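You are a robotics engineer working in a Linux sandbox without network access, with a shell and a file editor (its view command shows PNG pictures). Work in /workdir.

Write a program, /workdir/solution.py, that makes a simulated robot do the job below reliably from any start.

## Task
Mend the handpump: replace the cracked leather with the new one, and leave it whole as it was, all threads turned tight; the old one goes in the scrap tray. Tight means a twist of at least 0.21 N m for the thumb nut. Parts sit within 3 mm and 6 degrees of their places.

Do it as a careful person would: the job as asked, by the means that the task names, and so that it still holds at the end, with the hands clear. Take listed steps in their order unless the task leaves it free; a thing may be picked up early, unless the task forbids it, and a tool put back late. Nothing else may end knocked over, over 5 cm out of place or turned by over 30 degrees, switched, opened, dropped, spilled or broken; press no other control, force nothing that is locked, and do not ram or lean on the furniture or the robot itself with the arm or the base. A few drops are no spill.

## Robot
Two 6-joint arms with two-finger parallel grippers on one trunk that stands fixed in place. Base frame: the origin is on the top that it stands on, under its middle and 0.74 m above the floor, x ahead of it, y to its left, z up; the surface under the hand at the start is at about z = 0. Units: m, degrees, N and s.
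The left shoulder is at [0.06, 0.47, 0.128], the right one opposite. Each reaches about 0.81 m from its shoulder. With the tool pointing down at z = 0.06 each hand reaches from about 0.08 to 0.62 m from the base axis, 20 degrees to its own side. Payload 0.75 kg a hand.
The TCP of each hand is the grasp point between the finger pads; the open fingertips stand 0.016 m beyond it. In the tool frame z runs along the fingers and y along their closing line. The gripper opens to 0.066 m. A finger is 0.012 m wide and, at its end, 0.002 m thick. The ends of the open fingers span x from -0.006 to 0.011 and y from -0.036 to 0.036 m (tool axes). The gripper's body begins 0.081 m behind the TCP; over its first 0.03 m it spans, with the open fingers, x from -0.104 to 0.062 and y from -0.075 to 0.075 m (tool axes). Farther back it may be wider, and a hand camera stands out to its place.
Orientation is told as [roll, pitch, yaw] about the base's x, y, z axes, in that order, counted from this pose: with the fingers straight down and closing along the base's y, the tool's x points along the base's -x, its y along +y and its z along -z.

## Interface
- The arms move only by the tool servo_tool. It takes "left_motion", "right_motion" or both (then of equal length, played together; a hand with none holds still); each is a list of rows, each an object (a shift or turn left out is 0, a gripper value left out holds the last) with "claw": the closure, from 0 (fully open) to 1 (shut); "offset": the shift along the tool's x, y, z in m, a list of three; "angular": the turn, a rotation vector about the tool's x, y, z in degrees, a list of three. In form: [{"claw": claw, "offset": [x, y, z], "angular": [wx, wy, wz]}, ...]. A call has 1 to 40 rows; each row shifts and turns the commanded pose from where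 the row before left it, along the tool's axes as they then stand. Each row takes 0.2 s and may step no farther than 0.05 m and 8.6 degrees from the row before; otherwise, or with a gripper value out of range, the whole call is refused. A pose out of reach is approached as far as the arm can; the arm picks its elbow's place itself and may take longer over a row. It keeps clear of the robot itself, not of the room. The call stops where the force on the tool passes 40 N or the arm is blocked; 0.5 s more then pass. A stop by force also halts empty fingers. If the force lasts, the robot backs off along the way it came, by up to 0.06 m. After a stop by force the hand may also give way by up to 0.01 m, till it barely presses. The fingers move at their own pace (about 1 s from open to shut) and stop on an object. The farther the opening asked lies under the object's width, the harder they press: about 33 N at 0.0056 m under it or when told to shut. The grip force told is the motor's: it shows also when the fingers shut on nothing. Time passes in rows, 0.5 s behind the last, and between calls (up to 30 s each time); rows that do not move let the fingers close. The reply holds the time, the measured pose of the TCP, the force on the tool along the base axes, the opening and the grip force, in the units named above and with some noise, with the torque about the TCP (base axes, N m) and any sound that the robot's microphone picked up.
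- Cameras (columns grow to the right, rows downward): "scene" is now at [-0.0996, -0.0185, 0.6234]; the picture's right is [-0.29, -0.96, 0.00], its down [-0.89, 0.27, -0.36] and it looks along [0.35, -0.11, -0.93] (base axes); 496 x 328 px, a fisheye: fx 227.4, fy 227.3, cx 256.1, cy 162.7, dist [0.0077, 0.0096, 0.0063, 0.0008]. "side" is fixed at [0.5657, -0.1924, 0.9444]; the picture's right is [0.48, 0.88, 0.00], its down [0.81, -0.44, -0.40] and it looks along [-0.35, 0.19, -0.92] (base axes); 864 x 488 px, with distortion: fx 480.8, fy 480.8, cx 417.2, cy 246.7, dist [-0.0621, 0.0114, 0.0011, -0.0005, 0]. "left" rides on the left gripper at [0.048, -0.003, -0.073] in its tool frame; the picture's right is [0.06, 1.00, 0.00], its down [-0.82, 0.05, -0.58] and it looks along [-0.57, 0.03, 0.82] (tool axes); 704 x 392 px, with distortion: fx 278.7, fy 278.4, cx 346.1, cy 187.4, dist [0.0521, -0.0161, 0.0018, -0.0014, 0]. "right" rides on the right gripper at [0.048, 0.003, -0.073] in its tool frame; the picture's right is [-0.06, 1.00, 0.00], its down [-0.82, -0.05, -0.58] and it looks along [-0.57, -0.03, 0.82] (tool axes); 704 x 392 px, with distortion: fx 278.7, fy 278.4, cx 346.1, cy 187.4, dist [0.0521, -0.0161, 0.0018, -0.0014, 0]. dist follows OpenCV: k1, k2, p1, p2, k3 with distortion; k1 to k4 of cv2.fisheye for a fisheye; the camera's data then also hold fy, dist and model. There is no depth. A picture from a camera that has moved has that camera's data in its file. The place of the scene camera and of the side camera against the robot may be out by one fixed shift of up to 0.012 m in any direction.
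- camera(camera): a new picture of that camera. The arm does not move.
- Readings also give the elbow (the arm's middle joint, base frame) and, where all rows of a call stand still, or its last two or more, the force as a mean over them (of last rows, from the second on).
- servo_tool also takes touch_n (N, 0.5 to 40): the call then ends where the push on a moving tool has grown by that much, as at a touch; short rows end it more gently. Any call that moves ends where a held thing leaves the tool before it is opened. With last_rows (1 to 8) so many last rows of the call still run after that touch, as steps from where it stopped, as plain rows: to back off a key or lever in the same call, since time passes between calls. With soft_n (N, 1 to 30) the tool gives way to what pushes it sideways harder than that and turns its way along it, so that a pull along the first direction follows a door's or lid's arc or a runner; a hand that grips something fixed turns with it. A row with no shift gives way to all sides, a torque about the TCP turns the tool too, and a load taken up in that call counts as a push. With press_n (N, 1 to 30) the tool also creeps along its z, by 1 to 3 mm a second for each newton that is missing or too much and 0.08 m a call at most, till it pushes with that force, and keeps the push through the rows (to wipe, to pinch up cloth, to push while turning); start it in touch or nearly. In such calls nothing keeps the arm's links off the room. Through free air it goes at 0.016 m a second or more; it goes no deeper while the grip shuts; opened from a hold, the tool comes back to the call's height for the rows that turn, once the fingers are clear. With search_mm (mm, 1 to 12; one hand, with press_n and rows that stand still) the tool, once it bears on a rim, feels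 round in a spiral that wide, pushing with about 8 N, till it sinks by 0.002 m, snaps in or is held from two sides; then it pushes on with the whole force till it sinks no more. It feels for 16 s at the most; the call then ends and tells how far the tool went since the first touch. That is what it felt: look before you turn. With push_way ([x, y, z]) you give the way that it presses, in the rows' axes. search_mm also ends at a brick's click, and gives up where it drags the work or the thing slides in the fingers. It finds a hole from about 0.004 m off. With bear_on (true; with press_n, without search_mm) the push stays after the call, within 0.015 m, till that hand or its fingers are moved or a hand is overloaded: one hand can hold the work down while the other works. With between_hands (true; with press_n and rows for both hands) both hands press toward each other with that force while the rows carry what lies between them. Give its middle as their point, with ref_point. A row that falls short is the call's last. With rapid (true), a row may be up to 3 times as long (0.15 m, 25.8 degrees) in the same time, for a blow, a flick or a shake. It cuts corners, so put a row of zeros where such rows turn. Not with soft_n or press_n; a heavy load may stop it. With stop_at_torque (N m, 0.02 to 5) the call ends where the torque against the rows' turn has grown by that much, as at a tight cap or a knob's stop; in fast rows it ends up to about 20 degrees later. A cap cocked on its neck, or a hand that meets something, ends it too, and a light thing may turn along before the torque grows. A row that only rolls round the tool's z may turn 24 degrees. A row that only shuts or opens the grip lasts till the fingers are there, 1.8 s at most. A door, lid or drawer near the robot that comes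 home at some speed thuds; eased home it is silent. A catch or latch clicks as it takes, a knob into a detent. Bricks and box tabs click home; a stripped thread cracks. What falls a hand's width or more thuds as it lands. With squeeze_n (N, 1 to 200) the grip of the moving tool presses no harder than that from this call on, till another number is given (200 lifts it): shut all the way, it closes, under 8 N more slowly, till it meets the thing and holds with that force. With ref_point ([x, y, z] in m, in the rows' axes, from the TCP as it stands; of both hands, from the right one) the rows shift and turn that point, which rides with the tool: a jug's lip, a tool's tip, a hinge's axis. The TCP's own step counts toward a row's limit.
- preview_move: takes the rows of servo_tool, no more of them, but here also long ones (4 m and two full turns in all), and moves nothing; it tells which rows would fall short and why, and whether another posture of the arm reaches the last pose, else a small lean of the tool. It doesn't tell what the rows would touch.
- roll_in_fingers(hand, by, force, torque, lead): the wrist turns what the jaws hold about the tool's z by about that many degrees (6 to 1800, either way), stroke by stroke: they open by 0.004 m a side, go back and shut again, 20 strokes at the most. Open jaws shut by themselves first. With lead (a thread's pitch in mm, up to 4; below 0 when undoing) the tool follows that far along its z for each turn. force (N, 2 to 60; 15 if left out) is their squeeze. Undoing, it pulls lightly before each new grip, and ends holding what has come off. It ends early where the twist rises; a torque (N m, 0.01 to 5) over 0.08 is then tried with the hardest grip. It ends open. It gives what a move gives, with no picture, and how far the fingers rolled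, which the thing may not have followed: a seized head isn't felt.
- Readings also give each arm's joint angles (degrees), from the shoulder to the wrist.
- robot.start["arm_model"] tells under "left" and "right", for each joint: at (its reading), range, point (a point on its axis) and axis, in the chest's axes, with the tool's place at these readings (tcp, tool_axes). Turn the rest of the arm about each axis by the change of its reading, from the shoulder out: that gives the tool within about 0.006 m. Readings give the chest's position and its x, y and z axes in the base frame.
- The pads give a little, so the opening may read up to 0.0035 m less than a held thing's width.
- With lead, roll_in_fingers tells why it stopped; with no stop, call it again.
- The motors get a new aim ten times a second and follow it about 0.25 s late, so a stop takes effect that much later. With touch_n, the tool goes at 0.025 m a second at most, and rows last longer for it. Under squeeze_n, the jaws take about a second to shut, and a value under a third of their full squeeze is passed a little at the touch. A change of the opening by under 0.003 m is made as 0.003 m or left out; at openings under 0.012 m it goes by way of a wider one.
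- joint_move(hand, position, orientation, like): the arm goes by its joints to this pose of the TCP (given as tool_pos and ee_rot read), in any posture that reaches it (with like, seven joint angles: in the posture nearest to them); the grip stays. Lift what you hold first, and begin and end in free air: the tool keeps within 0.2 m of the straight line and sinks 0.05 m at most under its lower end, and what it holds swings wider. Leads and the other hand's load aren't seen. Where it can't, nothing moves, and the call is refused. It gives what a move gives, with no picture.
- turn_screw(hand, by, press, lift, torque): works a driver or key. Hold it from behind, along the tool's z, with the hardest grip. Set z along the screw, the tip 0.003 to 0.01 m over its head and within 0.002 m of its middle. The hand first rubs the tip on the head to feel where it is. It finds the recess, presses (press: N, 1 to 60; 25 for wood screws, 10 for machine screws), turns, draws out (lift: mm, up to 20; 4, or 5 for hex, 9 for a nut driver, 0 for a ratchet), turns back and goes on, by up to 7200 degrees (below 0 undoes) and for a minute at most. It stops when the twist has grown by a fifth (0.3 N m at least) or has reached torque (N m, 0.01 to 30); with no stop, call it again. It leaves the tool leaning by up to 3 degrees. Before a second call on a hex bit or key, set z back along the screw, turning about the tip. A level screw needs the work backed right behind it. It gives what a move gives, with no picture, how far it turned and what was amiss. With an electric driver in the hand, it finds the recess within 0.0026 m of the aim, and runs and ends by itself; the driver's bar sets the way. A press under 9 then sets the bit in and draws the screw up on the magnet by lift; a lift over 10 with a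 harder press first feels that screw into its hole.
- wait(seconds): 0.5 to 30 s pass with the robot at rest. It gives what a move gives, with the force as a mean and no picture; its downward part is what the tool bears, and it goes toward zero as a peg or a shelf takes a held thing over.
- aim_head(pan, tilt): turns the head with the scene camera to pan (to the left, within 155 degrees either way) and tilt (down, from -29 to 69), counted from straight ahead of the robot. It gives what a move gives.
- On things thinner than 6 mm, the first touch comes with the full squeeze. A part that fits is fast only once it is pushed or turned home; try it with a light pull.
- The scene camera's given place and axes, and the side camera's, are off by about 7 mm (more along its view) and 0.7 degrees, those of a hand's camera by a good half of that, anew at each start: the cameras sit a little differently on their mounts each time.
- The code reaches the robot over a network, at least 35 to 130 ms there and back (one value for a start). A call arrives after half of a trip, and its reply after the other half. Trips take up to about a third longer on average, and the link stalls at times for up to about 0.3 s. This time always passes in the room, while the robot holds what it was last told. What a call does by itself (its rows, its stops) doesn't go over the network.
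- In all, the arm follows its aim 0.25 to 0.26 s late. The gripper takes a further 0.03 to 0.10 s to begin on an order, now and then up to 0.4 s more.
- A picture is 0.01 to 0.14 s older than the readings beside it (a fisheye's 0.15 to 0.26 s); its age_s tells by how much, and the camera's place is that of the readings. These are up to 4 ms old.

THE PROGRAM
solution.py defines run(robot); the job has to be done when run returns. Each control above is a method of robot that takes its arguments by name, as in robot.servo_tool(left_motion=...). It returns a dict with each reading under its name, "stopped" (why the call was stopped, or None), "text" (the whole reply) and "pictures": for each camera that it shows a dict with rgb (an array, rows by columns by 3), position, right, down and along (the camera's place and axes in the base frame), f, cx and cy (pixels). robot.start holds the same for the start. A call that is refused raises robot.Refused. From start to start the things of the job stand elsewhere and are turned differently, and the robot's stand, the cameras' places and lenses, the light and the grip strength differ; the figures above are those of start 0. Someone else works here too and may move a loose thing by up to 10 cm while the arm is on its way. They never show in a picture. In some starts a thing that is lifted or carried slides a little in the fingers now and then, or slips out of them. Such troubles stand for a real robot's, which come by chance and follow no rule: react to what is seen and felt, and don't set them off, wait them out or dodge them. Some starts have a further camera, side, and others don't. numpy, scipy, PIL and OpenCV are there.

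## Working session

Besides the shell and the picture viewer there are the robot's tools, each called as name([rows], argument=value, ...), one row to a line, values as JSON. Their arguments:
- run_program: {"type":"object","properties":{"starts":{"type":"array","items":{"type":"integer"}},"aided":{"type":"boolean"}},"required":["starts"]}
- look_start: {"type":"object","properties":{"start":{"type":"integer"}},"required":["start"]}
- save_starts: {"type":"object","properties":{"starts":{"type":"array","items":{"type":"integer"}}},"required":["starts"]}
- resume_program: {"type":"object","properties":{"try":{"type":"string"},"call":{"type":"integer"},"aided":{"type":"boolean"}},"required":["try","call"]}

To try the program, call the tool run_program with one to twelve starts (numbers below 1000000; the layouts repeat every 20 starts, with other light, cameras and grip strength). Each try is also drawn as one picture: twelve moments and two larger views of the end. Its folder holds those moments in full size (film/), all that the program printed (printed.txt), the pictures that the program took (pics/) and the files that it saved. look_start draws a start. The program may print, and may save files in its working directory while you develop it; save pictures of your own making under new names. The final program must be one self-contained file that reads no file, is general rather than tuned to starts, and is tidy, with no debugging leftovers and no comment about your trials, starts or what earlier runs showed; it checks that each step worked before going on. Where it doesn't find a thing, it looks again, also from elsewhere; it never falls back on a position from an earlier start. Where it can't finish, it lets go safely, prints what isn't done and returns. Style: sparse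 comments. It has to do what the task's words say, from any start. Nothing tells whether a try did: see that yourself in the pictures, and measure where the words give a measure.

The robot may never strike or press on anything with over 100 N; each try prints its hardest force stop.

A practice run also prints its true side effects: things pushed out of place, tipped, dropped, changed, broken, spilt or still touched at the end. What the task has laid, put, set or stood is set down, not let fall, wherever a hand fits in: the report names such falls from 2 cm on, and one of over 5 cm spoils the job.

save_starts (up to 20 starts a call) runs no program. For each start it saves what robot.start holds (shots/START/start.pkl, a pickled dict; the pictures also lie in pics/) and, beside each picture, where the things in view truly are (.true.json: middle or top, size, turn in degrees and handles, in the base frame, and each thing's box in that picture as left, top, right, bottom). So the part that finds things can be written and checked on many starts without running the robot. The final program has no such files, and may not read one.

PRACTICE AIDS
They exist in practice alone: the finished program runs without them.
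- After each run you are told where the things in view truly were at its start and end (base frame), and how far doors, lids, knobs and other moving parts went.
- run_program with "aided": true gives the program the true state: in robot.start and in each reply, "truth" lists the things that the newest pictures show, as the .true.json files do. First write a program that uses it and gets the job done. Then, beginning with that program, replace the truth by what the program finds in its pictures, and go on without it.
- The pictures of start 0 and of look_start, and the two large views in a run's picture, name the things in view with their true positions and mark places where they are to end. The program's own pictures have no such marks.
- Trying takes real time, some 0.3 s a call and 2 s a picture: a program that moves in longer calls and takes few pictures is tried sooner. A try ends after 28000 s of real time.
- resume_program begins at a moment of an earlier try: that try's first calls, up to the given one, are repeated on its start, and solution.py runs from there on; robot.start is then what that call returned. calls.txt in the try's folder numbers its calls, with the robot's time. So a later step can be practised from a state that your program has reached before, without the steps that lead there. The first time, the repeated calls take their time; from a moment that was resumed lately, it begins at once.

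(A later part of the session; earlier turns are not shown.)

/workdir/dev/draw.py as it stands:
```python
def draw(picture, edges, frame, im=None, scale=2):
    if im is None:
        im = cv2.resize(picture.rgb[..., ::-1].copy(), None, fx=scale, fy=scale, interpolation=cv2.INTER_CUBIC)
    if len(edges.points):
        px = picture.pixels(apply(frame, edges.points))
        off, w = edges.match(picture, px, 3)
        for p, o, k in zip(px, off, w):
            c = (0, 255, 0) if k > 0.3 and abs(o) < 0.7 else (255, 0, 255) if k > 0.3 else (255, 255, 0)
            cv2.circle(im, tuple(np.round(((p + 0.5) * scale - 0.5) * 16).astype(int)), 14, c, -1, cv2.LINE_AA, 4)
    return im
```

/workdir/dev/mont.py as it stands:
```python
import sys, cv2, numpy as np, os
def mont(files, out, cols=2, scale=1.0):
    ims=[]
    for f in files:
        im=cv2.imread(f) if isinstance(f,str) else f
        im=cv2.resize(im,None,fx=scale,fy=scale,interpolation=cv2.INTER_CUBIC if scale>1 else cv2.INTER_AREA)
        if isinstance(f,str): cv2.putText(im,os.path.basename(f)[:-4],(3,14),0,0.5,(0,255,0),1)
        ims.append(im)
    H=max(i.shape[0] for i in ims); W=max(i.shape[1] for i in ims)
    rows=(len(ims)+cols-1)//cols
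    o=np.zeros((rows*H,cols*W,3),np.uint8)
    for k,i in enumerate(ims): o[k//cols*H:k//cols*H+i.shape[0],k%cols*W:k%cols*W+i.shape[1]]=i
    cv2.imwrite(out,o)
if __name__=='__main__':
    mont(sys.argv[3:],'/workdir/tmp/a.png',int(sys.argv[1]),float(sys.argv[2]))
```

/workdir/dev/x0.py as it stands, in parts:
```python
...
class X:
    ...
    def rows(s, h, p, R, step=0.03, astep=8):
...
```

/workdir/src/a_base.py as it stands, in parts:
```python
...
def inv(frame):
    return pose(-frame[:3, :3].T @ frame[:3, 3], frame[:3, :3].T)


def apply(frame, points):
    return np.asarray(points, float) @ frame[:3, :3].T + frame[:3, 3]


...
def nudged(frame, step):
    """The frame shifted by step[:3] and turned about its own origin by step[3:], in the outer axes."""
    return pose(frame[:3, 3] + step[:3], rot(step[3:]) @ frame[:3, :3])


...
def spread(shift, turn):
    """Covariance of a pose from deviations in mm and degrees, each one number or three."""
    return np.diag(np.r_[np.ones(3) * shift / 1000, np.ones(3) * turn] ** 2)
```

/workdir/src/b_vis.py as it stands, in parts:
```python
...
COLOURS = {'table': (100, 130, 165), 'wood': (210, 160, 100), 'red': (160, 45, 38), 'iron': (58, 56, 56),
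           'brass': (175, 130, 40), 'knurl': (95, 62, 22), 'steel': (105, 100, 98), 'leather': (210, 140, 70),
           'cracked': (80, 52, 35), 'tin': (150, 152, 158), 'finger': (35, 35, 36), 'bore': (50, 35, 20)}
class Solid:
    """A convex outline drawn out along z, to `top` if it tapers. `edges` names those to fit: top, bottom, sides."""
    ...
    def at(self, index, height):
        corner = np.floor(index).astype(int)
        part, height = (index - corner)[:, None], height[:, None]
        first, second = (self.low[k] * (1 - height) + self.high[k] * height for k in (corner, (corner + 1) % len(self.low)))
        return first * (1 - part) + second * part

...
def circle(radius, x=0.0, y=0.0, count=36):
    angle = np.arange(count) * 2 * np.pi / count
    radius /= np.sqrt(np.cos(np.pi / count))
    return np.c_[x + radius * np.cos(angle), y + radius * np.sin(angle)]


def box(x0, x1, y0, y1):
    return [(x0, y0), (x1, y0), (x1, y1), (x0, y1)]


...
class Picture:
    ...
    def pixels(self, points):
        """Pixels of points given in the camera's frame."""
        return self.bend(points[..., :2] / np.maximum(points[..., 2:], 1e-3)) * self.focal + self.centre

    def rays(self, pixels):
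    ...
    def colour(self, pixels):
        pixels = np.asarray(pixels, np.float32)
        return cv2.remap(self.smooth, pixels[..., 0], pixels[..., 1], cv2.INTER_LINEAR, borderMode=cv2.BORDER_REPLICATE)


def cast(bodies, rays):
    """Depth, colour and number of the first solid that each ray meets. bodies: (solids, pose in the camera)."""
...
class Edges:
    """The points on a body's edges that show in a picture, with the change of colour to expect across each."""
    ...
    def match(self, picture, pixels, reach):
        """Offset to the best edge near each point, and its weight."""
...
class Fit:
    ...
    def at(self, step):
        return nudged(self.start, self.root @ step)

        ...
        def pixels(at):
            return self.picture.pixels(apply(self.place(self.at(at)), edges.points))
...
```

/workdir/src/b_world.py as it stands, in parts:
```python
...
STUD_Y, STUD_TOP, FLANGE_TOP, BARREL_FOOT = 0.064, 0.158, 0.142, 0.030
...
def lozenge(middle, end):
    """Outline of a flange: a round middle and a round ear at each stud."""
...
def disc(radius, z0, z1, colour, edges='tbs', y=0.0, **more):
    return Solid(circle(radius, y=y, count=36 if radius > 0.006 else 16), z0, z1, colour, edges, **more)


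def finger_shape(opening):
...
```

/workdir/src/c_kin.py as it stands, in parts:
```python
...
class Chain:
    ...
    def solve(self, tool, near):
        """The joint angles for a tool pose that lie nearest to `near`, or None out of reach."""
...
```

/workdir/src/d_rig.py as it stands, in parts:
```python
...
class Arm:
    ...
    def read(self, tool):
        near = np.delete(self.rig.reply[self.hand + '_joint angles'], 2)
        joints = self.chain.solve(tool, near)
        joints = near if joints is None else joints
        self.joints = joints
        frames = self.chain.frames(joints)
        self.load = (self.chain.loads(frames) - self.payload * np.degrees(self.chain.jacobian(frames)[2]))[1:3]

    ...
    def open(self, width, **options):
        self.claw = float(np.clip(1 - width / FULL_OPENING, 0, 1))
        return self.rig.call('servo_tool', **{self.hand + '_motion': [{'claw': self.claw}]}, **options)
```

```bash
cd /workdir; cat > dev/pics.py <<'EOF'
import sys, pickle, numpy as np, cv2
sys.path.insert(0,'/workdir/dev')
from mont import mont
run, cols, scale = sys.argv[1], int(sys.argv[2]), float(sys.argv[3])
import glob
L=pickle.load(open(glob.glob(f'/workdir/runs/{run}*/log.pkl')[0],'rb'))
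ims=[]
for a in sys.argv[4:]:
    k,*crop=a.split(':')
    im=list(L[int(k)][2]['pictures'].values())[0]['rgb'][...,::-1].copy()
    if crop: x0,y0,x1,y1=map(int,crop); im=im[y0:y1,x0:x1].copy()
    im=cv2.resize(im,None,fx=scale,fy=scale,interpolation=cv2.INTER_CUBIC)
    cv2.putText(im,k,(3,14),0,0.5,(0,255,0),1); ims.append(im)
mont(ims,'/workdir/tmp/a.png',cols,1.0)
EOF
cat runs/008_start1/printed.txt | cut -c1-200 | sed -n '/^sight #29/,$p' | tail -150 | head -100 | cut -c1-150;  python3 dev/pics.py 008 2 1.2 419 425 436 444 446 454
```

```text
sight #291 (0.75, 205, 1.3, array([-1.4, -0.7, -0.1,  0. , -0. , -0.1]))
sight #293 (0.7, 161, 0.9, array([-0.7, -0.4, -0.1, -0. ,  0. ,  0.1]))
[([0.275, 0.1, 0.045], 0, -90.0, None)] [([0.275, 0.1, 0.059], 0, -90.0, None)]
sight #295 (0.75, 206, 1.1, array([-0.4, -1. , -0.1,  0. , -0. , -0.1]))
sight #297 (0.82, 330, 1.0, array([ 0.8,  0.6,  0.1,  0. , -0. , -0. ]))
sight #299 (0.75, 331, 1.1, array([ 0.7, -0.2, -0.4, -0.1, -0. ,  0.1]))
down #305 415.5 miss [ 0.5  0.1 -0.1  0.  -0.1  0.1] F [-0.1, 0.8, 0.1] [0.06, 0.12, 0.03] w 0.0167 33.2 q [ 15.  -7. 111.  -0.  75.  15.]
down #306 416.7 miss [-0.1  0.6 -0.1  0.   0.   0.1] F [0.2, -0.6, -0.5] [0.03, 0.23, 0.0] w 0.0167 32.8 q [ 15.  -7. 111.  -0.  74.  15.]
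down #307 417.9 miss [0.3 0.6 1.2 0.  0.  0.1] F [0.9, -0.6, 0.1] [0.05, 0.2, 0.0] w 0.0167 33.1 q [ 15.  -7. 112.  -0.  73.  15.]
down #308 419.1 miss [ 0.2  0.4  1.   0.  -0.1  0.1] F [0.0, -0.3, -0.6] [0.07, 0.19, 0.0] w 0.0167 32.8 q [ 15.  -7. 112.  -0.  73.  15.]
down #309 420.3 miss [ 0.1 -0.2  0.2  0.  -0.1 -0. ] F [0.0, -0.7, -0.3] [0.06, 0.19, 0.02] w 0.0167 33.0 q [ 15.  -7. 113.  -0.  72.  15.]
down #310 421.5 miss [ 0.6  1.1  0.8  0.  -0.1  0.1] F [1.1, 1.2, -1.5] [0.05, 0.19, 0.0] w 0.0167 32.9 q [ 15.  -7. 113.  -0.  72.  15.]
down #311 422.7 miss [ 0.3  1.6 -1.9  0.2  0.  -0. ] F [0.6, -1.3, 9.0] [0.1, 0.23, -0.01] w 0.0167 33.1 q [ 15.  -7. 113.   0.  71.  15.]
down #312 423.9 miss [ 0.3  1.2 -0.9  0.2  0.1 -0. ] F [-0.9, -1.2, 9.8] [0.05, 0.18, 0.01] w 0.0146 32.9 q [ 15.  -6. 114.   0.  71.  15.]
down #313 425.1 miss [-0.4  1.3 -3.3  0.3  0.4  0.1] F [-0.6, -1.8, 13.4] [0.05, 0.28, 0.01] w 0.0146 33.5 q [ 15.  -6. 114.   0.  70.  15.]
[([0.346, 0.388, 0.06], 0, -90.0, None)]
fingers (0.94, 165) [-0.2 -0.2  0.9 -0.3 -0.2 -0.2]
[([0.346, 0.388, 0.06], 0, -90.0, None)]
sight #327 (0.73, 318, 0.5, array([ 0.4, -0.1,  0.3, -0. , -0. , -0. ]))
sight #329 (0.82, 306, 0.3, array([ 0.2, -0.1,  0.1, -0. , -0. ,  0. ]))
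settle 3 True #333 455.2 miss [-0.2 -1.3  0.3 -0.1  0.2 -0.2] F [2.1, -4.5, 2.6] [0.19, 0.1, -0.03] w 0.0316 0.0 q [61. 13. 79. -0. 87.  6.]
sight #334 (0.84, 150, 0.3, array([ 0.1, -0.2,  0.1, -0. ,  0. , -0. ]))
settle 1 True #335 456.6 miss [-0.9  0.   0.2 -0.4  0.1 -0.2] F [0.9, -2.2, 2.8] [0.2, 0.15, 0.01] w 0.0316 0.0 q [61. 14. 86. -0. 78.  6.]
sight #336 (0.87, 148, 0.2, array([-0. ,  0.1, -0.1, -0. ,  0. , -0. ]))
settle 1 True #337 458.1 miss [-1.1 -0.5 -0.3 -0.1  0.2 -0.1] F [0.2, -0.5, 3.5] [0.17, 0.11, 0.01] w 0.0316 0.0 q [61. 15. 91. -0. 72.  6.]
sight #338 (0.86, 150, 0.5, array([-0.2, -0.2, -0.2, -0. ,  0. , -0. ]))
settle 4 True #342 462.3 miss [ 0.1 -0.2  1.1 -0.2 -0.1  0.3] F [3.6, -6.5, -1.0] [0.12, 0.0, -0.02] w 0.0316 0.0 q [61. 17. 93. -0. 69.  5.]
sight #343 (0.89, 160, 0.8, array([ 0. , -0. , -0.5, -0. ,  0. , -0. ]))
settle 3 True #346 465.6 miss [0.2 0.4 0.4 0.1 0.2 0. ] F [-3.4, 3.2, -1.9] [-0.14, -0.06, 0.0] w 0.0316 0.0 q [61. 18. 96. -0. 64.  6.]
sight #347 (0.83, 140, 0.7, array([ 0. , -0.1, -0.5,  0. , -0. , -0. ]))
settle 1 True #348 466.9 miss [-0.1  0.6  0.6  0.1  0.2  0. ] F [-1.9, 3.0, 0.1] [-0.07, -0.06, -0.01] w 0.0316 0.2 q [61. 18. 95. -0. 64.  6.]
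shut #350 468.4 miss [0. 0. 0. 0. 0. 0.] F [-1.5, 2.4, 1.6] [-0.04, -0.1, 0.02] w 0.017 19.2 q [61. 18. 95. -0. 64.  6.]
sight #351 (0.83, 126, 0.5, array([ 0., -0., -0.,  0., -0., -0.]))
lift #352 469.9 miss [ 0.2  0.   3.3 -0.2 -0.1  0.1] F [0.4, -0.2, -6.2] [-0.18, -0.17, -0.02] w 0.017 19.2 q [61. 18. 95. -0. 65.  6.]
lift #353 471.7 miss [-0.3  0.1  3.8 -0.3 -0.2  0. ] F [-0.1, 0.4, -4.9] [-0.15, -0.12, -0.02] w 0.017 18.9 q [61. 18. 94. -0. 66.  6.]
sight #354 (0.81, 123, 0.6, array([-0.1, -0.1, -0.3, -0. ,  0. ,  0. ]))
[([0.275, 0.099, 0.067], 0, -90.0, None)]
lift #355 473.8 miss [-0.4 -0.1 -0.4 -0.2 -0.1  0. ] F [0.0, 0.1, -5.2] [-0.19, -0.09, -0.02] w 0.017 19.0 q [61. 17. 93. -0. 68.  6.]
lift #356 475.1 miss [ 0.6 -0.2 -0.2 -0.   0.   0.1] F [0.2, 0.4, -5.2] [-0.21, -0.04, 0.0] w 0.017 19.0 q [61. 16. 93. -0. 68.  6.]
sight #357 (0.78, 127, 0.6, array([ 0.1, -0.1,  0.2, -0. , -0. , -0. ]))
[([0.274, 0.1, 0.083], 0, -90.0, None)]
lift #358 476.8 miss [ 0.6 -0.3  0.1  0.   0.   0.1] F [0.3, -0.2, -5.8] [-0.2, -0.09, 0.01] w 0.017 19.6 q [61. 16. 93. -0. 69.  6.]
lift #359 478.4 miss [-0.4 -0.1  0.1  0.   0.   0. ] F [0.4, -0.6, -6.0] [-0.19, -0.09, -0.01] w 0.017 19.1 q [61. 16. 92. -0. 70.  6.]
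sight #360 (0.79, 129, 0.6, array([-0.1, -0.2, -0.2, -0. ,  0. ,  0. ]))
[([0.275, 0.1, 0.095], 0, -90.0, None)]
sight #362 (0.64, 121, 0.4, array([ 0.2, -0.2,  0. , -0. , -0. , -0. ]))
settle 1 True #364 486.2 miss [-1.2  0.   1.2 -0.4 -0.3 -0.3] F [0.8, -0.1, 3.0] [0.19, 0.15, 0.01] w 0.0161 19.1 q [ 51. -12. 143.  -0.  48.  -4.]
sight #365 (0.55, 51, 1.0, array([-0.2,  0.4, -0.8,  0.1,  0.1, -0. ]))
down #366 487.6 miss [ 0.3  0.6  1.  -0.1 -0.1  0.1] F [0.3, 0.6, 3.5] [0.13, 0.13, 0.04] w 0.0161 19.5 q [ 51. -12. 143.  -0.  47.  -4.]
down #367 488.8 miss [ 0.4  0.9  1.1 -0.1 -0.1  0.1] F [0.0, 0.2, 3.0] [0.16, 0.15, 0.04] w 0.0161 18.9 q [ 51. -11. 144.  -0.  46.  -4.]
down #368 490.0 miss [ 0.6  0.7  0.6 -0.1 -0.1  0.1] F [0.1, 0.4, 3.1] [0.13, 0.17, 0.01] w 0.0161 19.0 q [ 51. -11. 144.  -0.  46.  -4.]
down #369 491.2 miss [ 0.2  1.1 -1.5  0.1  0.   0.2] F [-2.0, 2.4, 17.1] [0.25, 0.21, -0.03] w 0.0161 19.1 q [ 51. -11. 144.  -0.  45.  -4.]
down #370 492.4 miss [-0.5  1.8 -2.9  0.4  0.3  0.2] F [-3.9, 2.7, 18.7] [0.29, 0.21, -0.04] w 0.0161 19.3 q [ 51. -10. 144.  -0.  44.  -4.]
sight #372 None
sight #374 (0.66, 122, 0.4, array([-0.3,  0.3, -0.1,  0. ,  0. , -0. ]))
[([0.205, 0.299, 0.012], 0, -78.0, None)]
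sight #378 (0.81, 193, 0.4, array([ 0.3, -0. ,  0.1, -0. , -0. , -0. ]))
sight #380 (0.8, 222, 0.7, array([ 0. , -0. , -0.3, -0. ,  0. , -0.1]))
sight #382 (0.84, 223, 0.6, array([-0.1, -0.1, -0.5, -0. , -0. , -0. ]))
sight #384 (0.81, 206, 0.3, array([ 0.3, -0. , -0.1, -0. ,  0. , -0. ]))
sight #386 (0.75, 325, 0.6, array([ 0. ,  0.3,  0.3,  0. ,  0.1, -0. ]))
sight #388 (0.75, 245, 0.6, array([-0.3, -0.1, -0.2,  0.1,  0. , -0. ]))
sight #390 (0.64, 190, 0.9, array([-0.4,  0.2,  0.1,  0. ,  0.1, -0. ]))
sight #392 (0.75, 320, 0.4, array([0.3, 0.2, 0.1, 0. , 0. , 0. ]))
settle 2 True #395 524.3 miss [ 0.4  0.9 -0.2  0.4  0.1  0.3] F [2.5, -5.0, 2.9] [0.25, 0.05, 0.02] w 0.0561 0.0 q [61. 13. 79. -0. 86.  5.]
sight #396 (0.81, 197, 0.5, array([ 0.2, -0.1,  0.2, -0. ,  0. , -0. ]))
settle 1 True #397 526.0 miss [ 0.2 -0.5 -1.5  0.1 -0.1  0.1] F [-0.3, -1.1, 3.0] [0.17, 0.13, 0.03] w 0.0561 0.1 q [61. 14. 87. -0. 78.  5.]
sight #398 (0.8, 213, 0.4, array([ 0.2,  0.1, -0.3, -0. ,  0. , -0. ]))
settle 1 True #399 527.4 miss [-0.4  0.   0.8  0.1 -0.1  0. ] F [0.0, -1.7, 4.3] [0.2, 0.12, 0.0] w 0.0561 0.0 q [61. 15. 91. -0. 72.  6.]
sight #400 (0.79, 221, 0.4, array([ 0. , -0.1, -0.1, -0. ,  0. , -0. ]))
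settle 2 True #402 529.7 miss [-0.   0.2 -0.2 -0.2 -0.3  0. ] F [1.9, -2.5, 1.0] [-0.02, -0.03, -0.04] w 0.0561 0.1 q [61. 17. 92. -0. 69.  6.]
sight #403 (0.84, 220, 0.7, array([ 0.1,  0.2, -0.4, -0. ,  0. , -0. ]))
settle 4 True #407 534.2 miss [ 0.2 -0.2 -0.2 -0.1 -0.3 -0.1] F [-3.3, 4.9, -2.2] [-0.17, -0.15, -0.04] w 0.0561 0.1 q [61. 20. 97. -0. 62.  6.]
sight #408 (0.74, 160, 0.8, array([-0.2, -0.4, -0.5,  0. , -0. , -0. ]))
settle 5 True #413 539.6 miss [ 0.1 -0.7  0.  -0.3 -0.1  0. ] F [-2.9, 1.9, -0.6] [0.08, -0.01, -0.02] w 0.0561 0.1 q [61. 20. 97. -0. 62.  6.]
shut #415 541.3 miss [0. 0. 0. 0. 0. 0.] F [-1.0, 2.5, -0.4] [-0.2, -0.13, 0.03] w 0.0428 18.8 q [61. 20. 97. -0. 62.  6.]
sight #416 (0.76, 137, 0.3, array([-0. , -0.1, -0. ,  0. , -0. ,  0. ]))
lift #417 542.8 miss [-0.4  0.2  1.9 -0.4 -0.1 -0. ] F [0.1, 0.1, -4.9] [-0.16, -0.07, 0.01] w 0.0428 18.9 q [61. 20. 96. -0. 63.  6.]
lift #418 544.5 miss [ 0.1 -0.4  1.2 -0.2  0.  -0. ] F [1.1, -0.3, -4.6] [-0.2, -0.07, 0.0] w 0.0428 19.3 q [61. 19. 96. -0. 64.  6.]
sight #419 (0.75, 142, 0.5, array([-0.1, -0.2, -0.2, -0. ,  0. ,  0. ]))
[([0.275, 0.1, 0.056], 0, -90.0, None)]
lift #420 546.3 miss [ 0.5 -0.2  1.6 -0.1 -0.1 -0. ] F [0.4, -0.3, -4.9] [-0.17, -0.15, 0.0] w 0.0428 19.0 q [61. 18. 95. -0. 65.  6.]
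lift #421 547.9 miss [-0.2 -0.1 -0.  -0.1 -0.1  0.1] F [-0.6, 0.8, -4.2] [-0.16, -0.15, 0.0] w 0.0428 19.3 q [61. 18. 94. -0. 66.  5.]
sight #422 (0.73, 144, 0.6, array([ 0.3, -0.2, -0. , -0. ,  0. ,  0. ]))
[([0.275, 0.1, 0.069], 0, -90.0, None)]
lift #423 549.6 miss [-0.2 -0.2 -0.4  0.4  0.1  0.1] F [0.3, -0.7, -3.9] [-0.21, -0.06, 0.02] w 0.0428 19.3 q [61. 17. 94. -0. 66.  5.]
lift #424 551.0 miss [ 1.5 -0.6 -0.3 -0.1  0.   0.1] F [0.6, -1.1, -4.7] [-0.2, -0.08, 0.0] w 0.0428 19.1 q [61. 17. 94. -0. 68.  6.]
sight #425 (0.69, 150, 0.5, array([-0. ,  0.3, -0.1, -0. ,  0. ,  0. ]))
[([0.274, 0.101, 0.081], 0, -90.0, None)]
sight #427 (0.49, 108, 0.5, array([ 0.2, -0.2,  0.2, -0. , -0. , -0. ]))
settle 2 True #430 560.0 miss [ 0.2  1.3  0.   0.2 -0.5 -0.1] F [-0.8, -0.6, -0.6] [-0.13, -0.15, -0.04] w 0.0428 19.2 q [ 33.  20. 104.   0.  54. -22
sight #431 None
down #432 561.4 miss [ 0.2 -0.1  1.5  0.1 -0.3 -0.3] F [1.3, -1.6, 2.6] [0.13, 0.12, -0.02] w 0.0428 18.9 q [ 33.  20. 105.   1.  54. -22.]
down #433 562.6 miss [ 0.   0.5 -0.3  0.3 -0.2 -0.3] F [0.8, -1.1, 10.9] [0.33, 0.05, -0.01] w 0.0428 19.1 q [ 33.  20. 105.   1.  53. -22.]
down #434 563.8 miss [-0.   0.5 -3.2  0.2 -0.1 -0.3] F [-1.2, 0.8, 12.8] [0.28, -0.05, 0.12] w 0.0428 19.0 q [ 33.  20. 105.   0.  53. -22.]
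sight #436 None
sight #438 (0.58, 31, 0.4, array([ 0.2,  0.3, -0.2,  0. , -0. , -0. ]))
[([0.403, 0.248, 0.003], 0, -89.0, None)]
sight #442 (0.82, 198, 0.4, array([ 0.1, -0.1,  0.1, -0. , -0. , -0. ]))
sight #444 (0.8, 217, 0.7, array([-0.1, -0.2, -0.5, -0. ,  0. , -0. ]))
```

View /workdir/tmp/a.png

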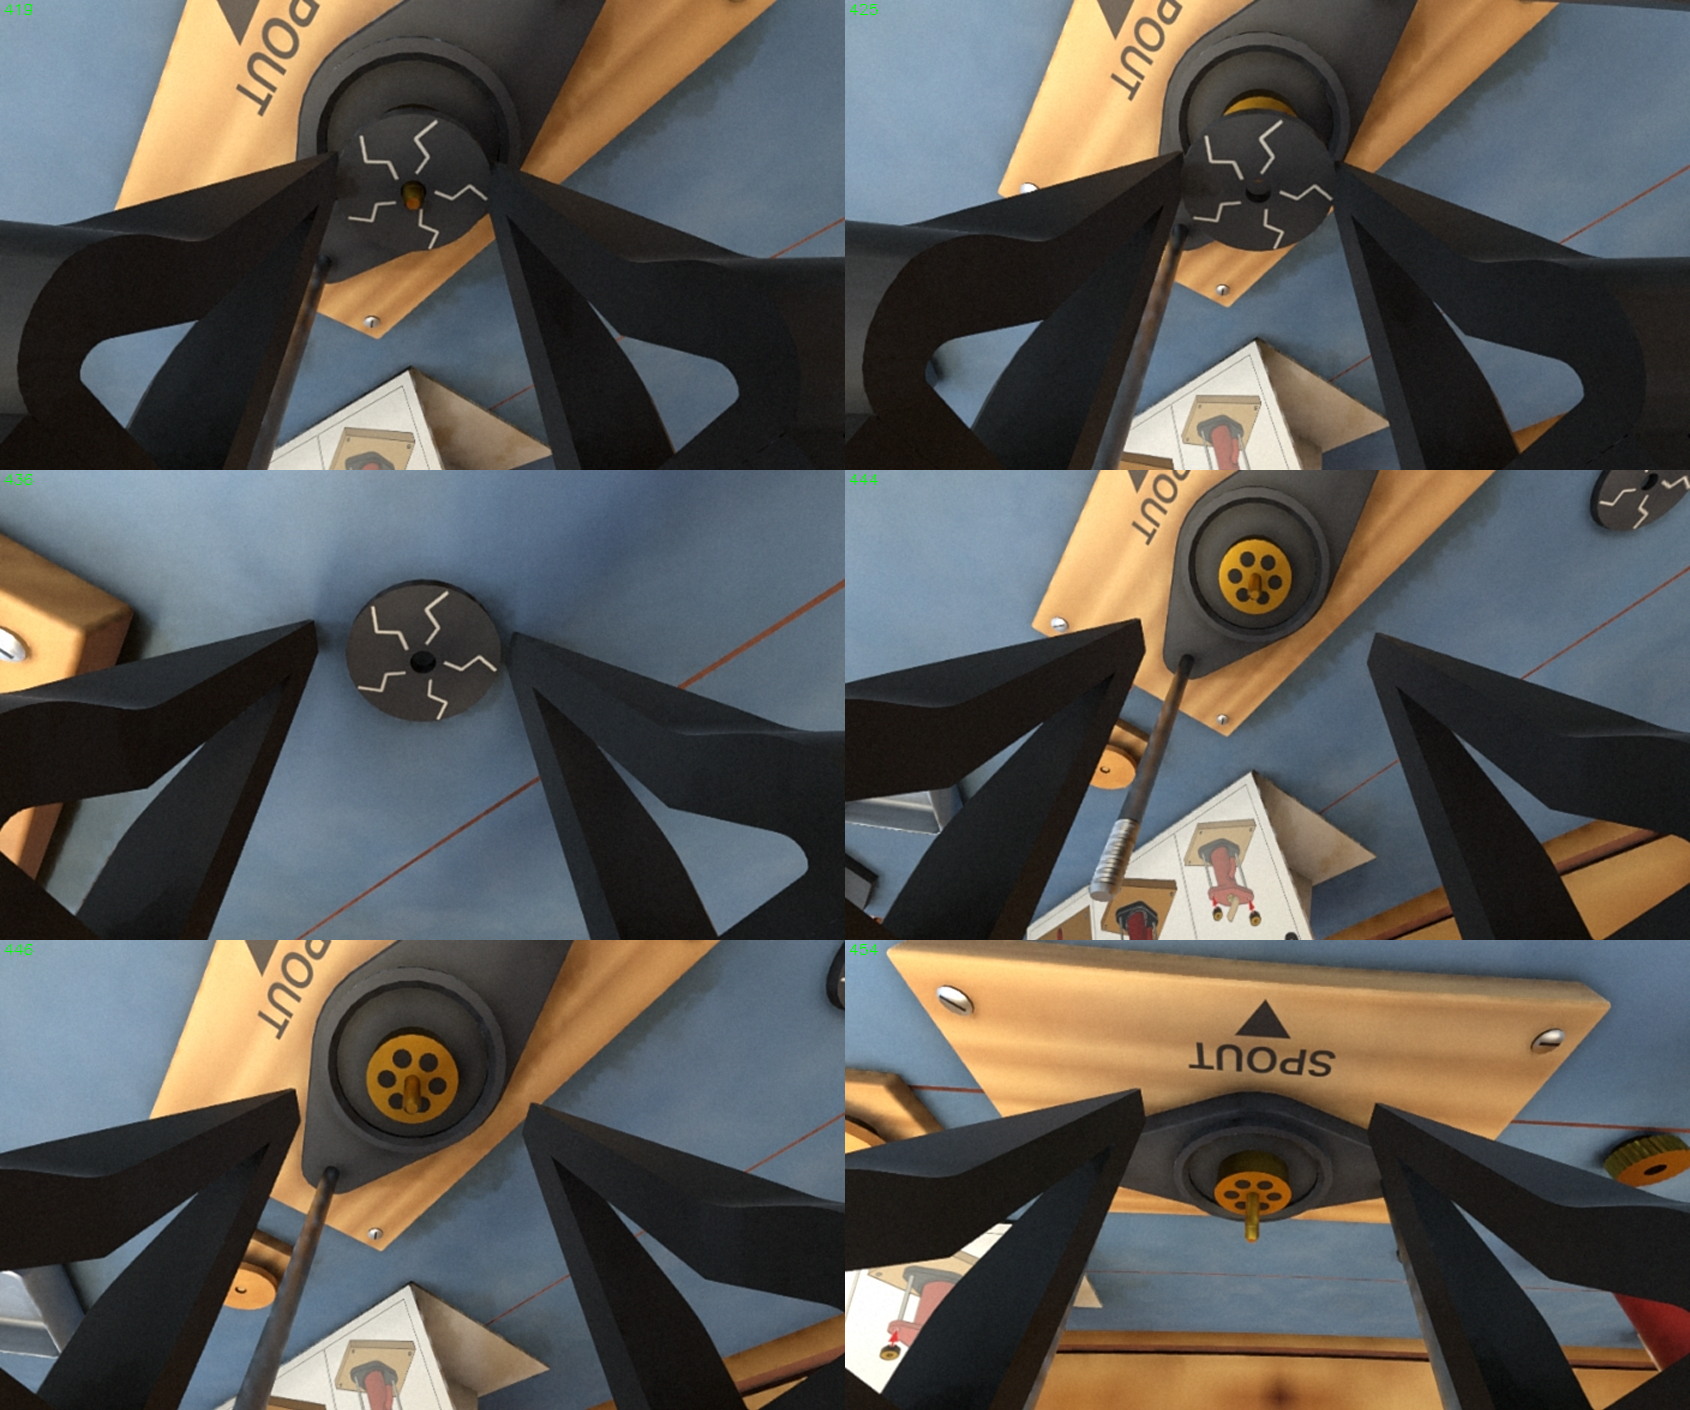

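```bash
cd /workdir; python3 - <<'EOF'
import pickle
L=pickle.load(open('runs/008_start1/log.pkl','rb'))
print([(k,kw['camera'][0]) for k,(n,kw,r) in enumerate(L) if n=='camera' and k>250])
EOF
python3 dev/pics.py 008 3 3 454:260:130:440:280 452:260:60:440:210 444:160:240:340:390 351:260:90:440:240 360:260:90:440:240 374:260:30:440:180 297:60:100:240:250 297:400:180:580:330 390:260:130:440:280
```

```text
[(252, 'l'), (255, 'l'), (260, 'l'), (261, 's'), (265, 'l'), (266, 's'), (270, 'l'), (271, 's'), (275, 'l'), (276, 's'), (280, 'l'), (281, 's'), (284, 'l'), (285, 's'), (287, 'r'), (289, 'r'), (291, 'r'), (293, 'r'), (295, 'r'), (297, 'r'), (299, 'r'), (302, 'l'), (304, 'l'), (315, 'l'), (318, 'l'), (320, 'l'), (322, 'l'), (324, 'l'), (327, 'l'), (329, 'l'), (334, 'l'), (336, 'l'), (338, 'l'), (343, 'l'), (347, 'l'), (349, 's'), (351, 'l'), (354, 'l'), (357, 'l'), (360, 'l'), (362, 'l'), (365, 'l'), (372, 'l'), (374, 'l'), (378, 'l'), (380, 'l'), (382, 'l'), (384, 'l'), (386, 'l'), (388, 'l'), (390, 'l'), (392, 'l'), (396, 'l'), (398, 'l'), (400, 'l'), (403, 'l'), (408, 'l'), (414, 's'), (416, 'l'), (419, 'l'), (422, 'l'), (425, 'l'), (427, 'l'), (431, 'l'), (436, 'l'), (438, 'l'), (442, 'l'), (444, 'l'), (446, 'l'), (448, 'l'), (450, 'l'), (452, 'l'), (454, 'l'), (456, 'l')]
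```

View /workdir/tmp/a.png

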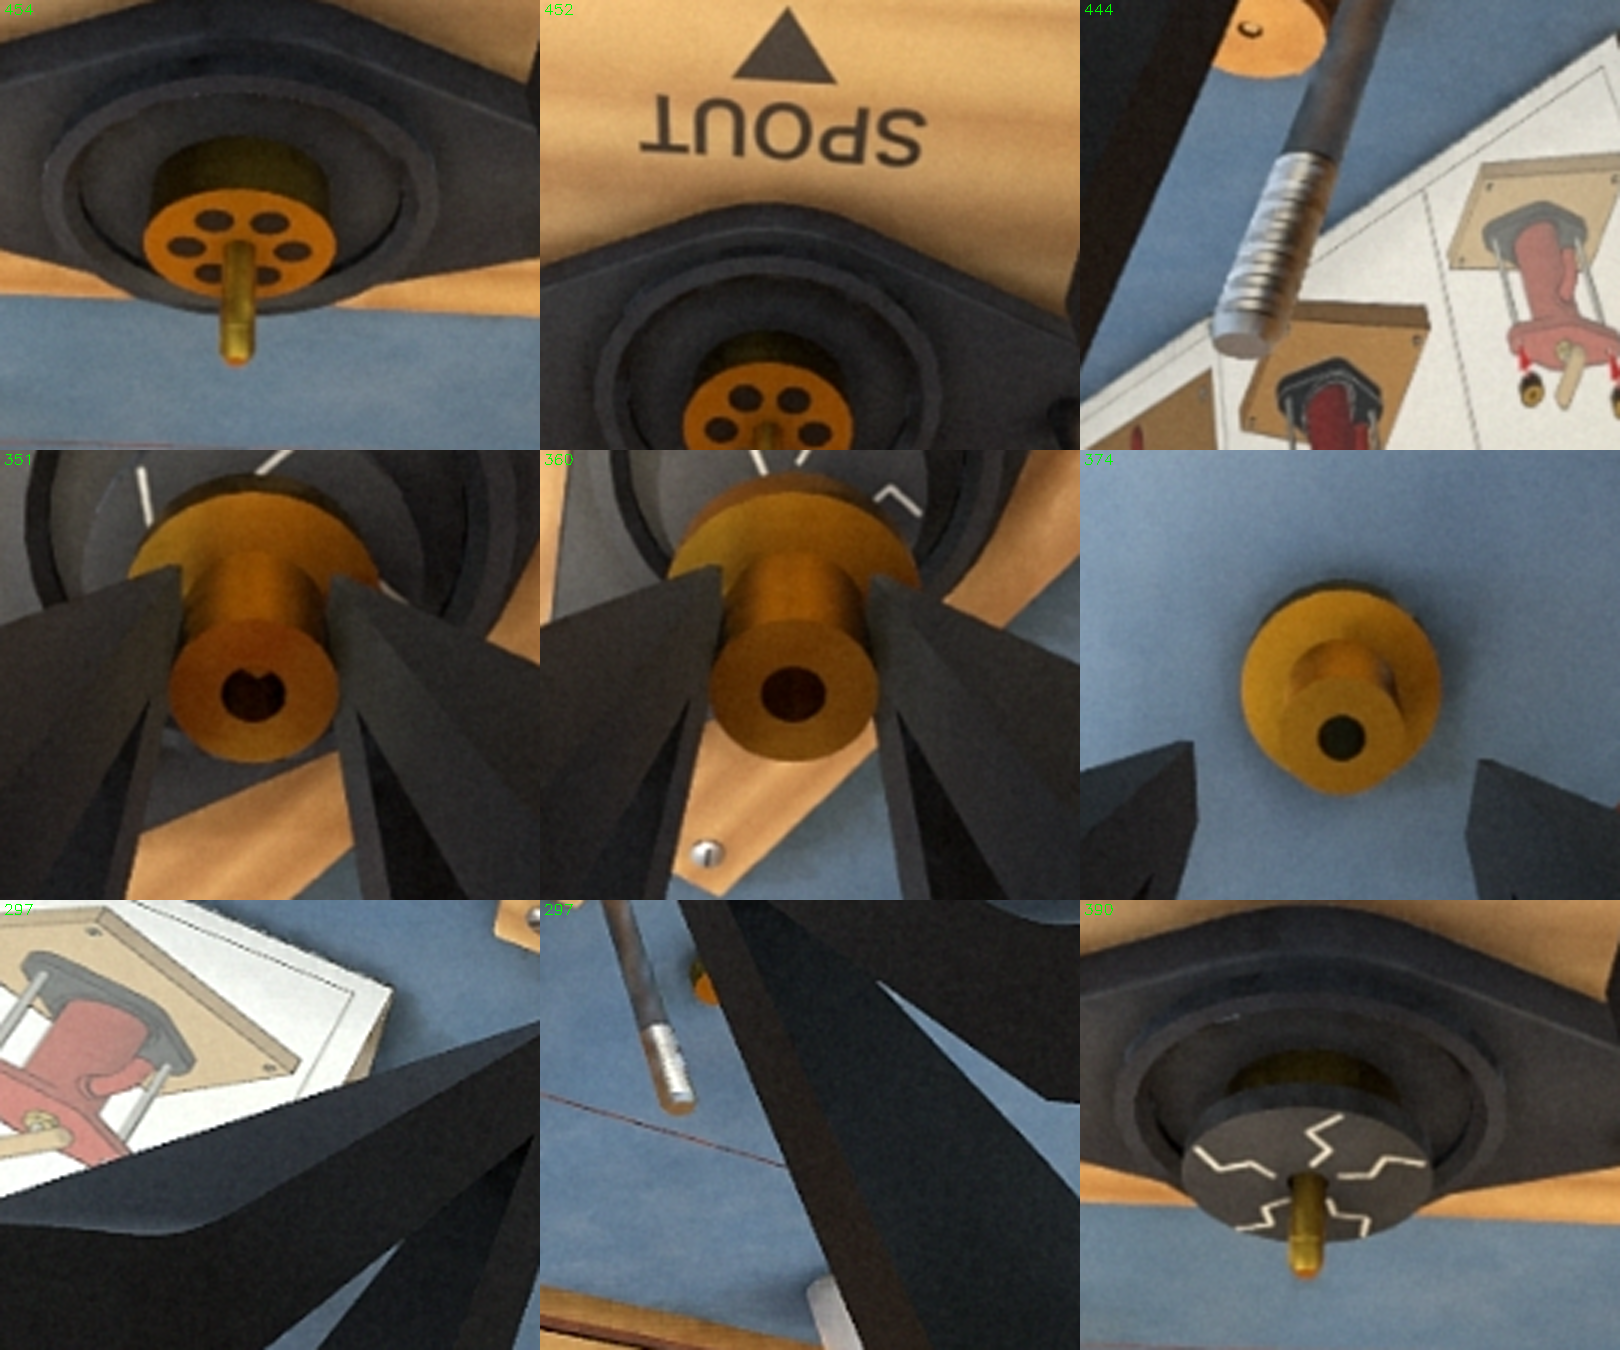

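```bash
cd /workdir; cat > dev/lib.py <<'EOF'
import sys, pickle, json, time, glob, os
for f in sorted(glob.glob('/workdir/src/[a-z]_*.py')): exec(compile(open(f).read(), f, 'exec'))
exec(open('/workdir/dev/draw.py').read())
sys.path.insert(0,'/workdir/dev')
from mont import mont
np.set_printoptions(precision=4, suppress=True, linewidth=170)
def log(run): return pickle.load(open(glob.glob(f'/workdir/runs/{run}*/log.pkl')[0],'rb'))
def mm(g): return (np.asarray(g) * ([1e3, 1e3, 1e3, 1, 1, 1] if len(g) == 6 else 1e3)).round(1)
def view(L,k,tag=None):
    r=L[k][2]; return dict(k=k,pic=Picture(list(r['pictures'].values())[0]),cam=r['cam'].copy(),others=[(finger_shape(r['opening']),inv(r['mount']))],tag=tag)
def bundle(views, model, D, free, rounds=(6,4,3,2,2,2), prior=0.004, sg=(3,1)):
    D=dict(D); D0=dict(D); sg=np.sqrt(np.diag(spread(*sg)))
    for reach in rounds:
        n=len(free); H=np.eye(n)/prior**2; g=np.array([(D0[k]-D[k])/prior**2 for k in free]); parts=[]; rs=[]
        for v in views:
            S=model(D,v['tag']); Sd=[model({**D,k:D[k]+1e-4},v['tag']) for k in free]
            e=Edges(v['pic'],S,inv(v['cam']),v['others'],3.0)
            def pts(SS):
                P=np.zeros_like(e.points)
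                for k in np.unique(e.rows[:,0]).astype(int):
                    m=e.rows[:,0]==k; P[m]=SS[k].at(e.rows[m,1],e.rows[m,2])
                return P
            pr=lambda cam,P:(v['pic'].pixels(apply(inv(cam),P))*e.normals).sum(1)
            b=pr(v['cam'],e.points)
            Jd=np.array([(pr(v['cam'],pts(s))-b)/1e-4 for s in Sd]).T
            Jc=np.array([(pr(nudged(v['cam'],a*sg*.01),e.points)-b)/.01 for a in np.eye(6)]).T
            off,w=e.match(v['pic'],v['pic'].pixels(apply(inv(v['cam']),e.points)),reach)
            w=w/(1+(off/(.35*reach))**2)**2; rs.append(off[w>.2]); v['edges']=e
            A=(Jc.T*w)@Jc+np.eye(6); B=(Jc.T*w)@Jd; a=(Jc.T*w)@off
            H+=(Jd.T*w)@Jd-B.T@np.linalg.solve(A,B); g+=(Jd.T*w)@off-B.T@np.linalg.solve(A,a); parts.append((A,B,a))
        dd=np.linalg.solve(H,g)
        for k,x in zip(free,dd): D[k]+=x
        for v,(A,B,a) in zip(views,parts): v['cam']=nudged(v['cam'],np.linalg.solve(A,a-B@dd)*sg)
    print('rms',np.concatenate(rs).std().round(3),len(np.concatenate(rs)))
    sd=np.sqrt(np.diag(np.linalg.inv(H)))
    print(', '.join('%s=%.2f(%.2f)'%(k,D[k]*1e3,s*1e3) for k,s in zip(free,sd)))
    return D
def colours(views, model, D):
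    """mean picture colour for each colour pair"""
    out={}
    for v in views:
        S=model(D,v['tag']); px=np.stack(np.meshgrid(np.arange(4,700,3.),np.arange(4,388,3.)),-1).reshape(-1,2)
        depth,col,which=cast([(S,inv(v['cam']))]+v['others'],v['pic'].rays(px)); c=v['pic'].colour(px[None])[0]
        for key in np.unique(np.c_[which,col],axis=0):
            m=(np.c_[which,col]==key).all(1)
            if 0<=key[0]<len(S): out.setdefault(tuple(key[1:].astype(int).tolist()),[]).append(np.median(c[m],0))
    names={v:k for k,v in COLOURS.items()}
    for k,c in out.items(): print(names[k],k,np.median(c,0).round(),np.std(c,0).round(),len(c))
EOF
cat > dev/c8.py <<'EOF'
exec(open('/workdir/dev/lib.py').read())
COLOURS.update(cracked=(66,62,62),shade=(45,42,18),rim=(40,40,42),crack=(200,190,170),thread=(150,145,140),paint=(65,55,42),stem=(140,90,15))
L=log('008')
V=[view(L,k,'bare') for k in (442,444,446,448,450,452,454,456)]+[view(L,k,'leather') for k in (378,380,382,386,388,390,392)]+[view(L,k,'weight') for k in (287,289,291,293,297,299,327,329,334,338,343,347)]
def model(d,tag):
    S=[Solid(box(d['bx0'],d['bx1'],-d['by'],d['by']),0,d['bz'],'wood'),Solid(lozenge(d['fm'],d['fe']),d['bz'],d['fz'],'iron'),
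       disc(d['ring'],d['fz'],d['ringz'],'iron',''),
       disc(d['seat'],d['fz'],d['seatz'],'brass','t',side='shade'),
       disc(d['pin'],d['seatz'],d['pinz']-.002,'stem','s'),Solid(circle(d['pin'],count=16),d['pinz']-.002,d['pinz'],'brass','t',top=circle(d['pint'],count=16)),
       Solid([(d['ax0'],0),(d['ax1'],-d['ay']),(d['ax1'],d['ay'])],d['bz'],d['bz']+1e-4,'paint','t')]
    for s in (-1,1):
        S+=[disc(d['sr'],d['fz'],d['sz']-.002,'steel','s',s*STUD_Y),Solid(circle(d['sr'],0,s*STUD_Y,16),d['sz']-.002,d['sz'],'thread','t',top=circle(d['st'],0,s*STUD_Y,16))]
    for k in range(6):
        a=np.radians(60*k+30); S.append(Solid(circle(d['hr'],d['hd']*np.cos(a),d['hd']*np.sin(a),12),d['seatz'],d['seatz']+1e-4,'bore','t'))
    if tag!='bare': S.append(disc(d['lr'],d['seatz'],d['lz'],'cracked','t'))
    if tag=='weight': S+=[disc(d['wr'],d['lz'],d['wz'],'brass','t',side='shade'),disc(d['tr'],d['wz'],d['tz'],'brass','ts',side='stem'),disc(d['wb'],d['tz'],d['tz']+1e-4,'bore','t')]
    return S
D=dict(bx0=-.08,bx1=.06,by=.11,bz=.0163,fm=.0397,fe=.0147,fz=.0283,ring=.036,ringz=.032,seat=.017,seatz=.042,pin=.0025,pinz=.064,pint=.0012,sr=.0038,sz=.158,st=.0027,hr=.0033,hd=.0105,lr=.022,lz=.047,wr=.016,wz=.053,tr=.009,tz=.071,wb=.0035,ax0=-.07,ax1=-.059,ay=.007)
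D=bundle(V,model,D,[k for k in D if k not in('bx0','bx1','by')])
colours(V,model,D)
ims=[draw(v['pic'],v['edges'],inv(v['cam']))[60:640,380:1040] for v in V if v['k'] in (446,454,450,390,291,343)]
mont(ims,'/workdir/tmp/a.png',3,.85)
EOF
python3 dev/c8.py
```

```text
rms 0.256 10799
bz=16.03(0.15), fm=39.85(0.03), fe=14.76(0.04), fz=28.23(0.15), ring=36.00(4.00), ringz=32.00(4.00), seat=17.09(0.03), seatz=41.05(0.16), pin=2.96(0.06), pinz=63.01(0.20), pint=1.73(0.08), sr=3.67(0.02), sz=158.45(0.19), st=2.95(0.07), hr=3.34(0.03), hd=9.52(0.04), lr=22.05(0.03), lz=45.75(0.17), wr=16.10(0.03), wz=52.73(0.17), tr=9.02(0.03), tz=69.83(0.17), wb=3.42(0.05), ax0=-75.20(0.15), ax1=-57.08(0.08), ay=13.79(0.19)
wood (210, 160, 100) [201. 154. 100.] [11.  9.  7.] 27
iron (58, 56, 56) [56. 52. 48.] [13. 12. 10.] 54
shade (45, 42, 18) [42. 30. 12.] [22. 17.  7.] 24
brass (175, 130, 40) [136.  83.  21.] [31. 31. 14.] 47
stem (140, 90, 15) [104.  60.   9.] [30. 19.  6.] 27
paint (65, 55, 42) [151. 123.  87.] [42. 35. 26.] 25
steel (105, 100, 98) [83. 73. 62.] [17. 14. 14.] 41
thread (150, 145, 140) [118. 107.  97.] [23. 28. 30.] 26
bore (50, 35, 20) [48. 32. 11.] [18. 16. 10.] 60
cracked (66, 62, 62) [67. 62. 55.] [13. 11.  8.] 19
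```

View /workdir/tmp/a.png

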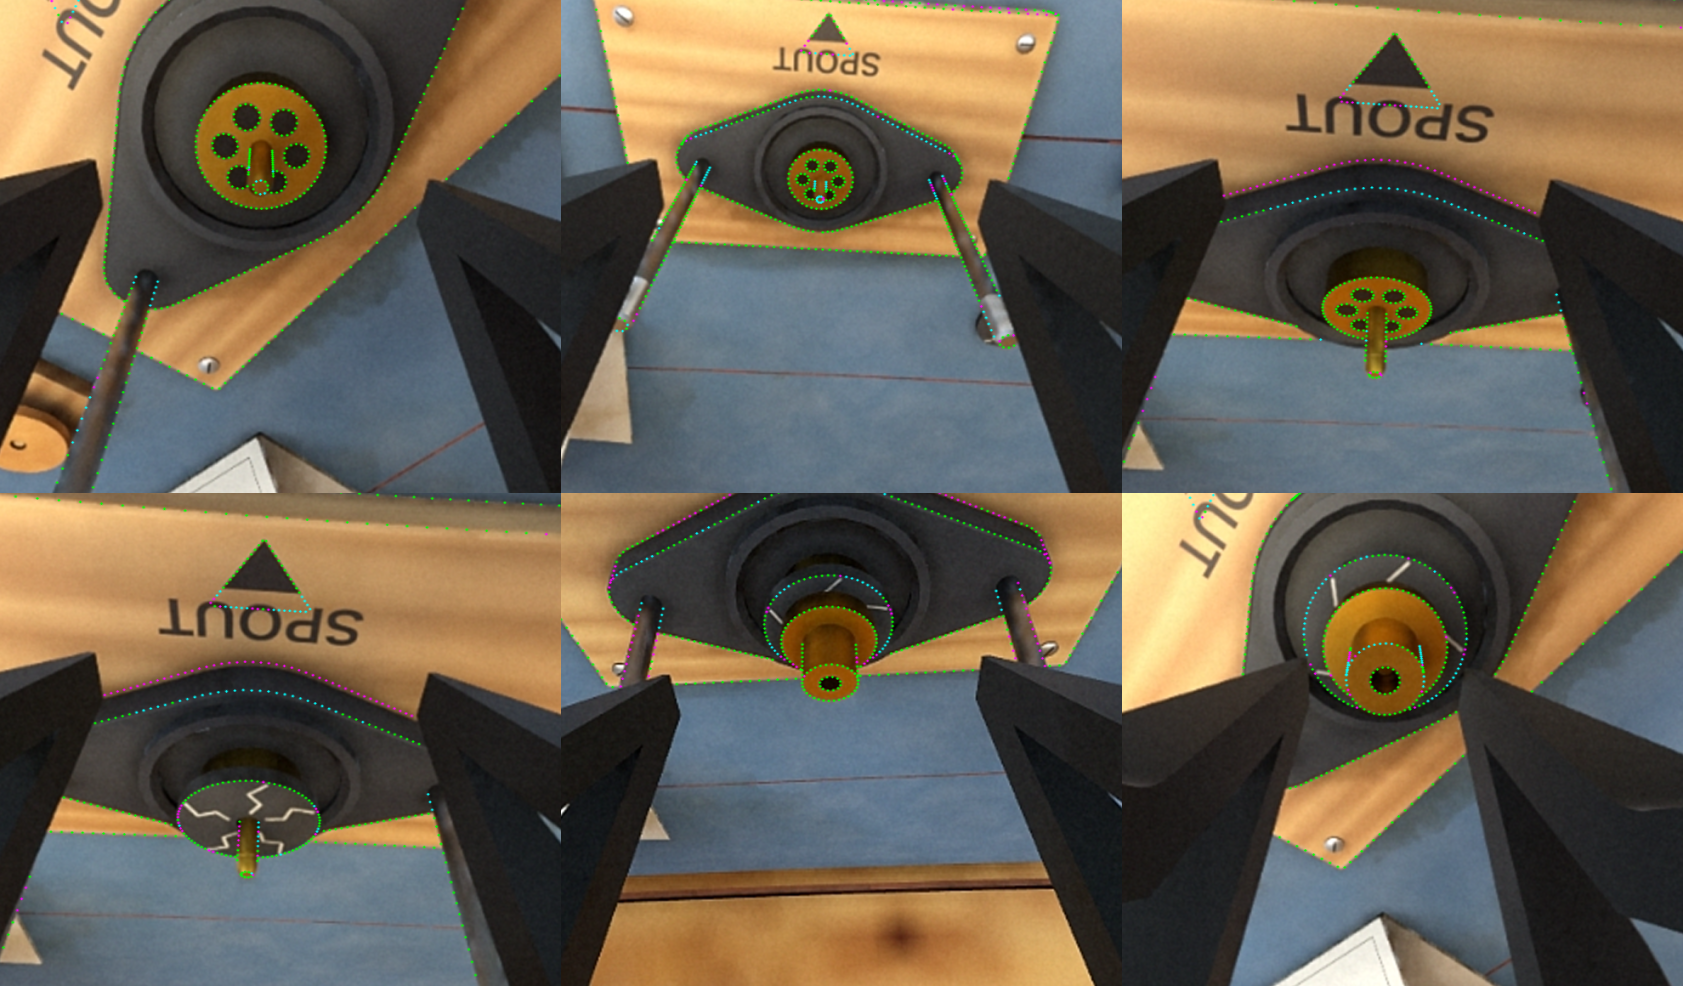

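```bash
cd /workdir; python3 dev/pics.py 008 2 1.2 315 320 322 324 302 252
```

```text
(no output)
```

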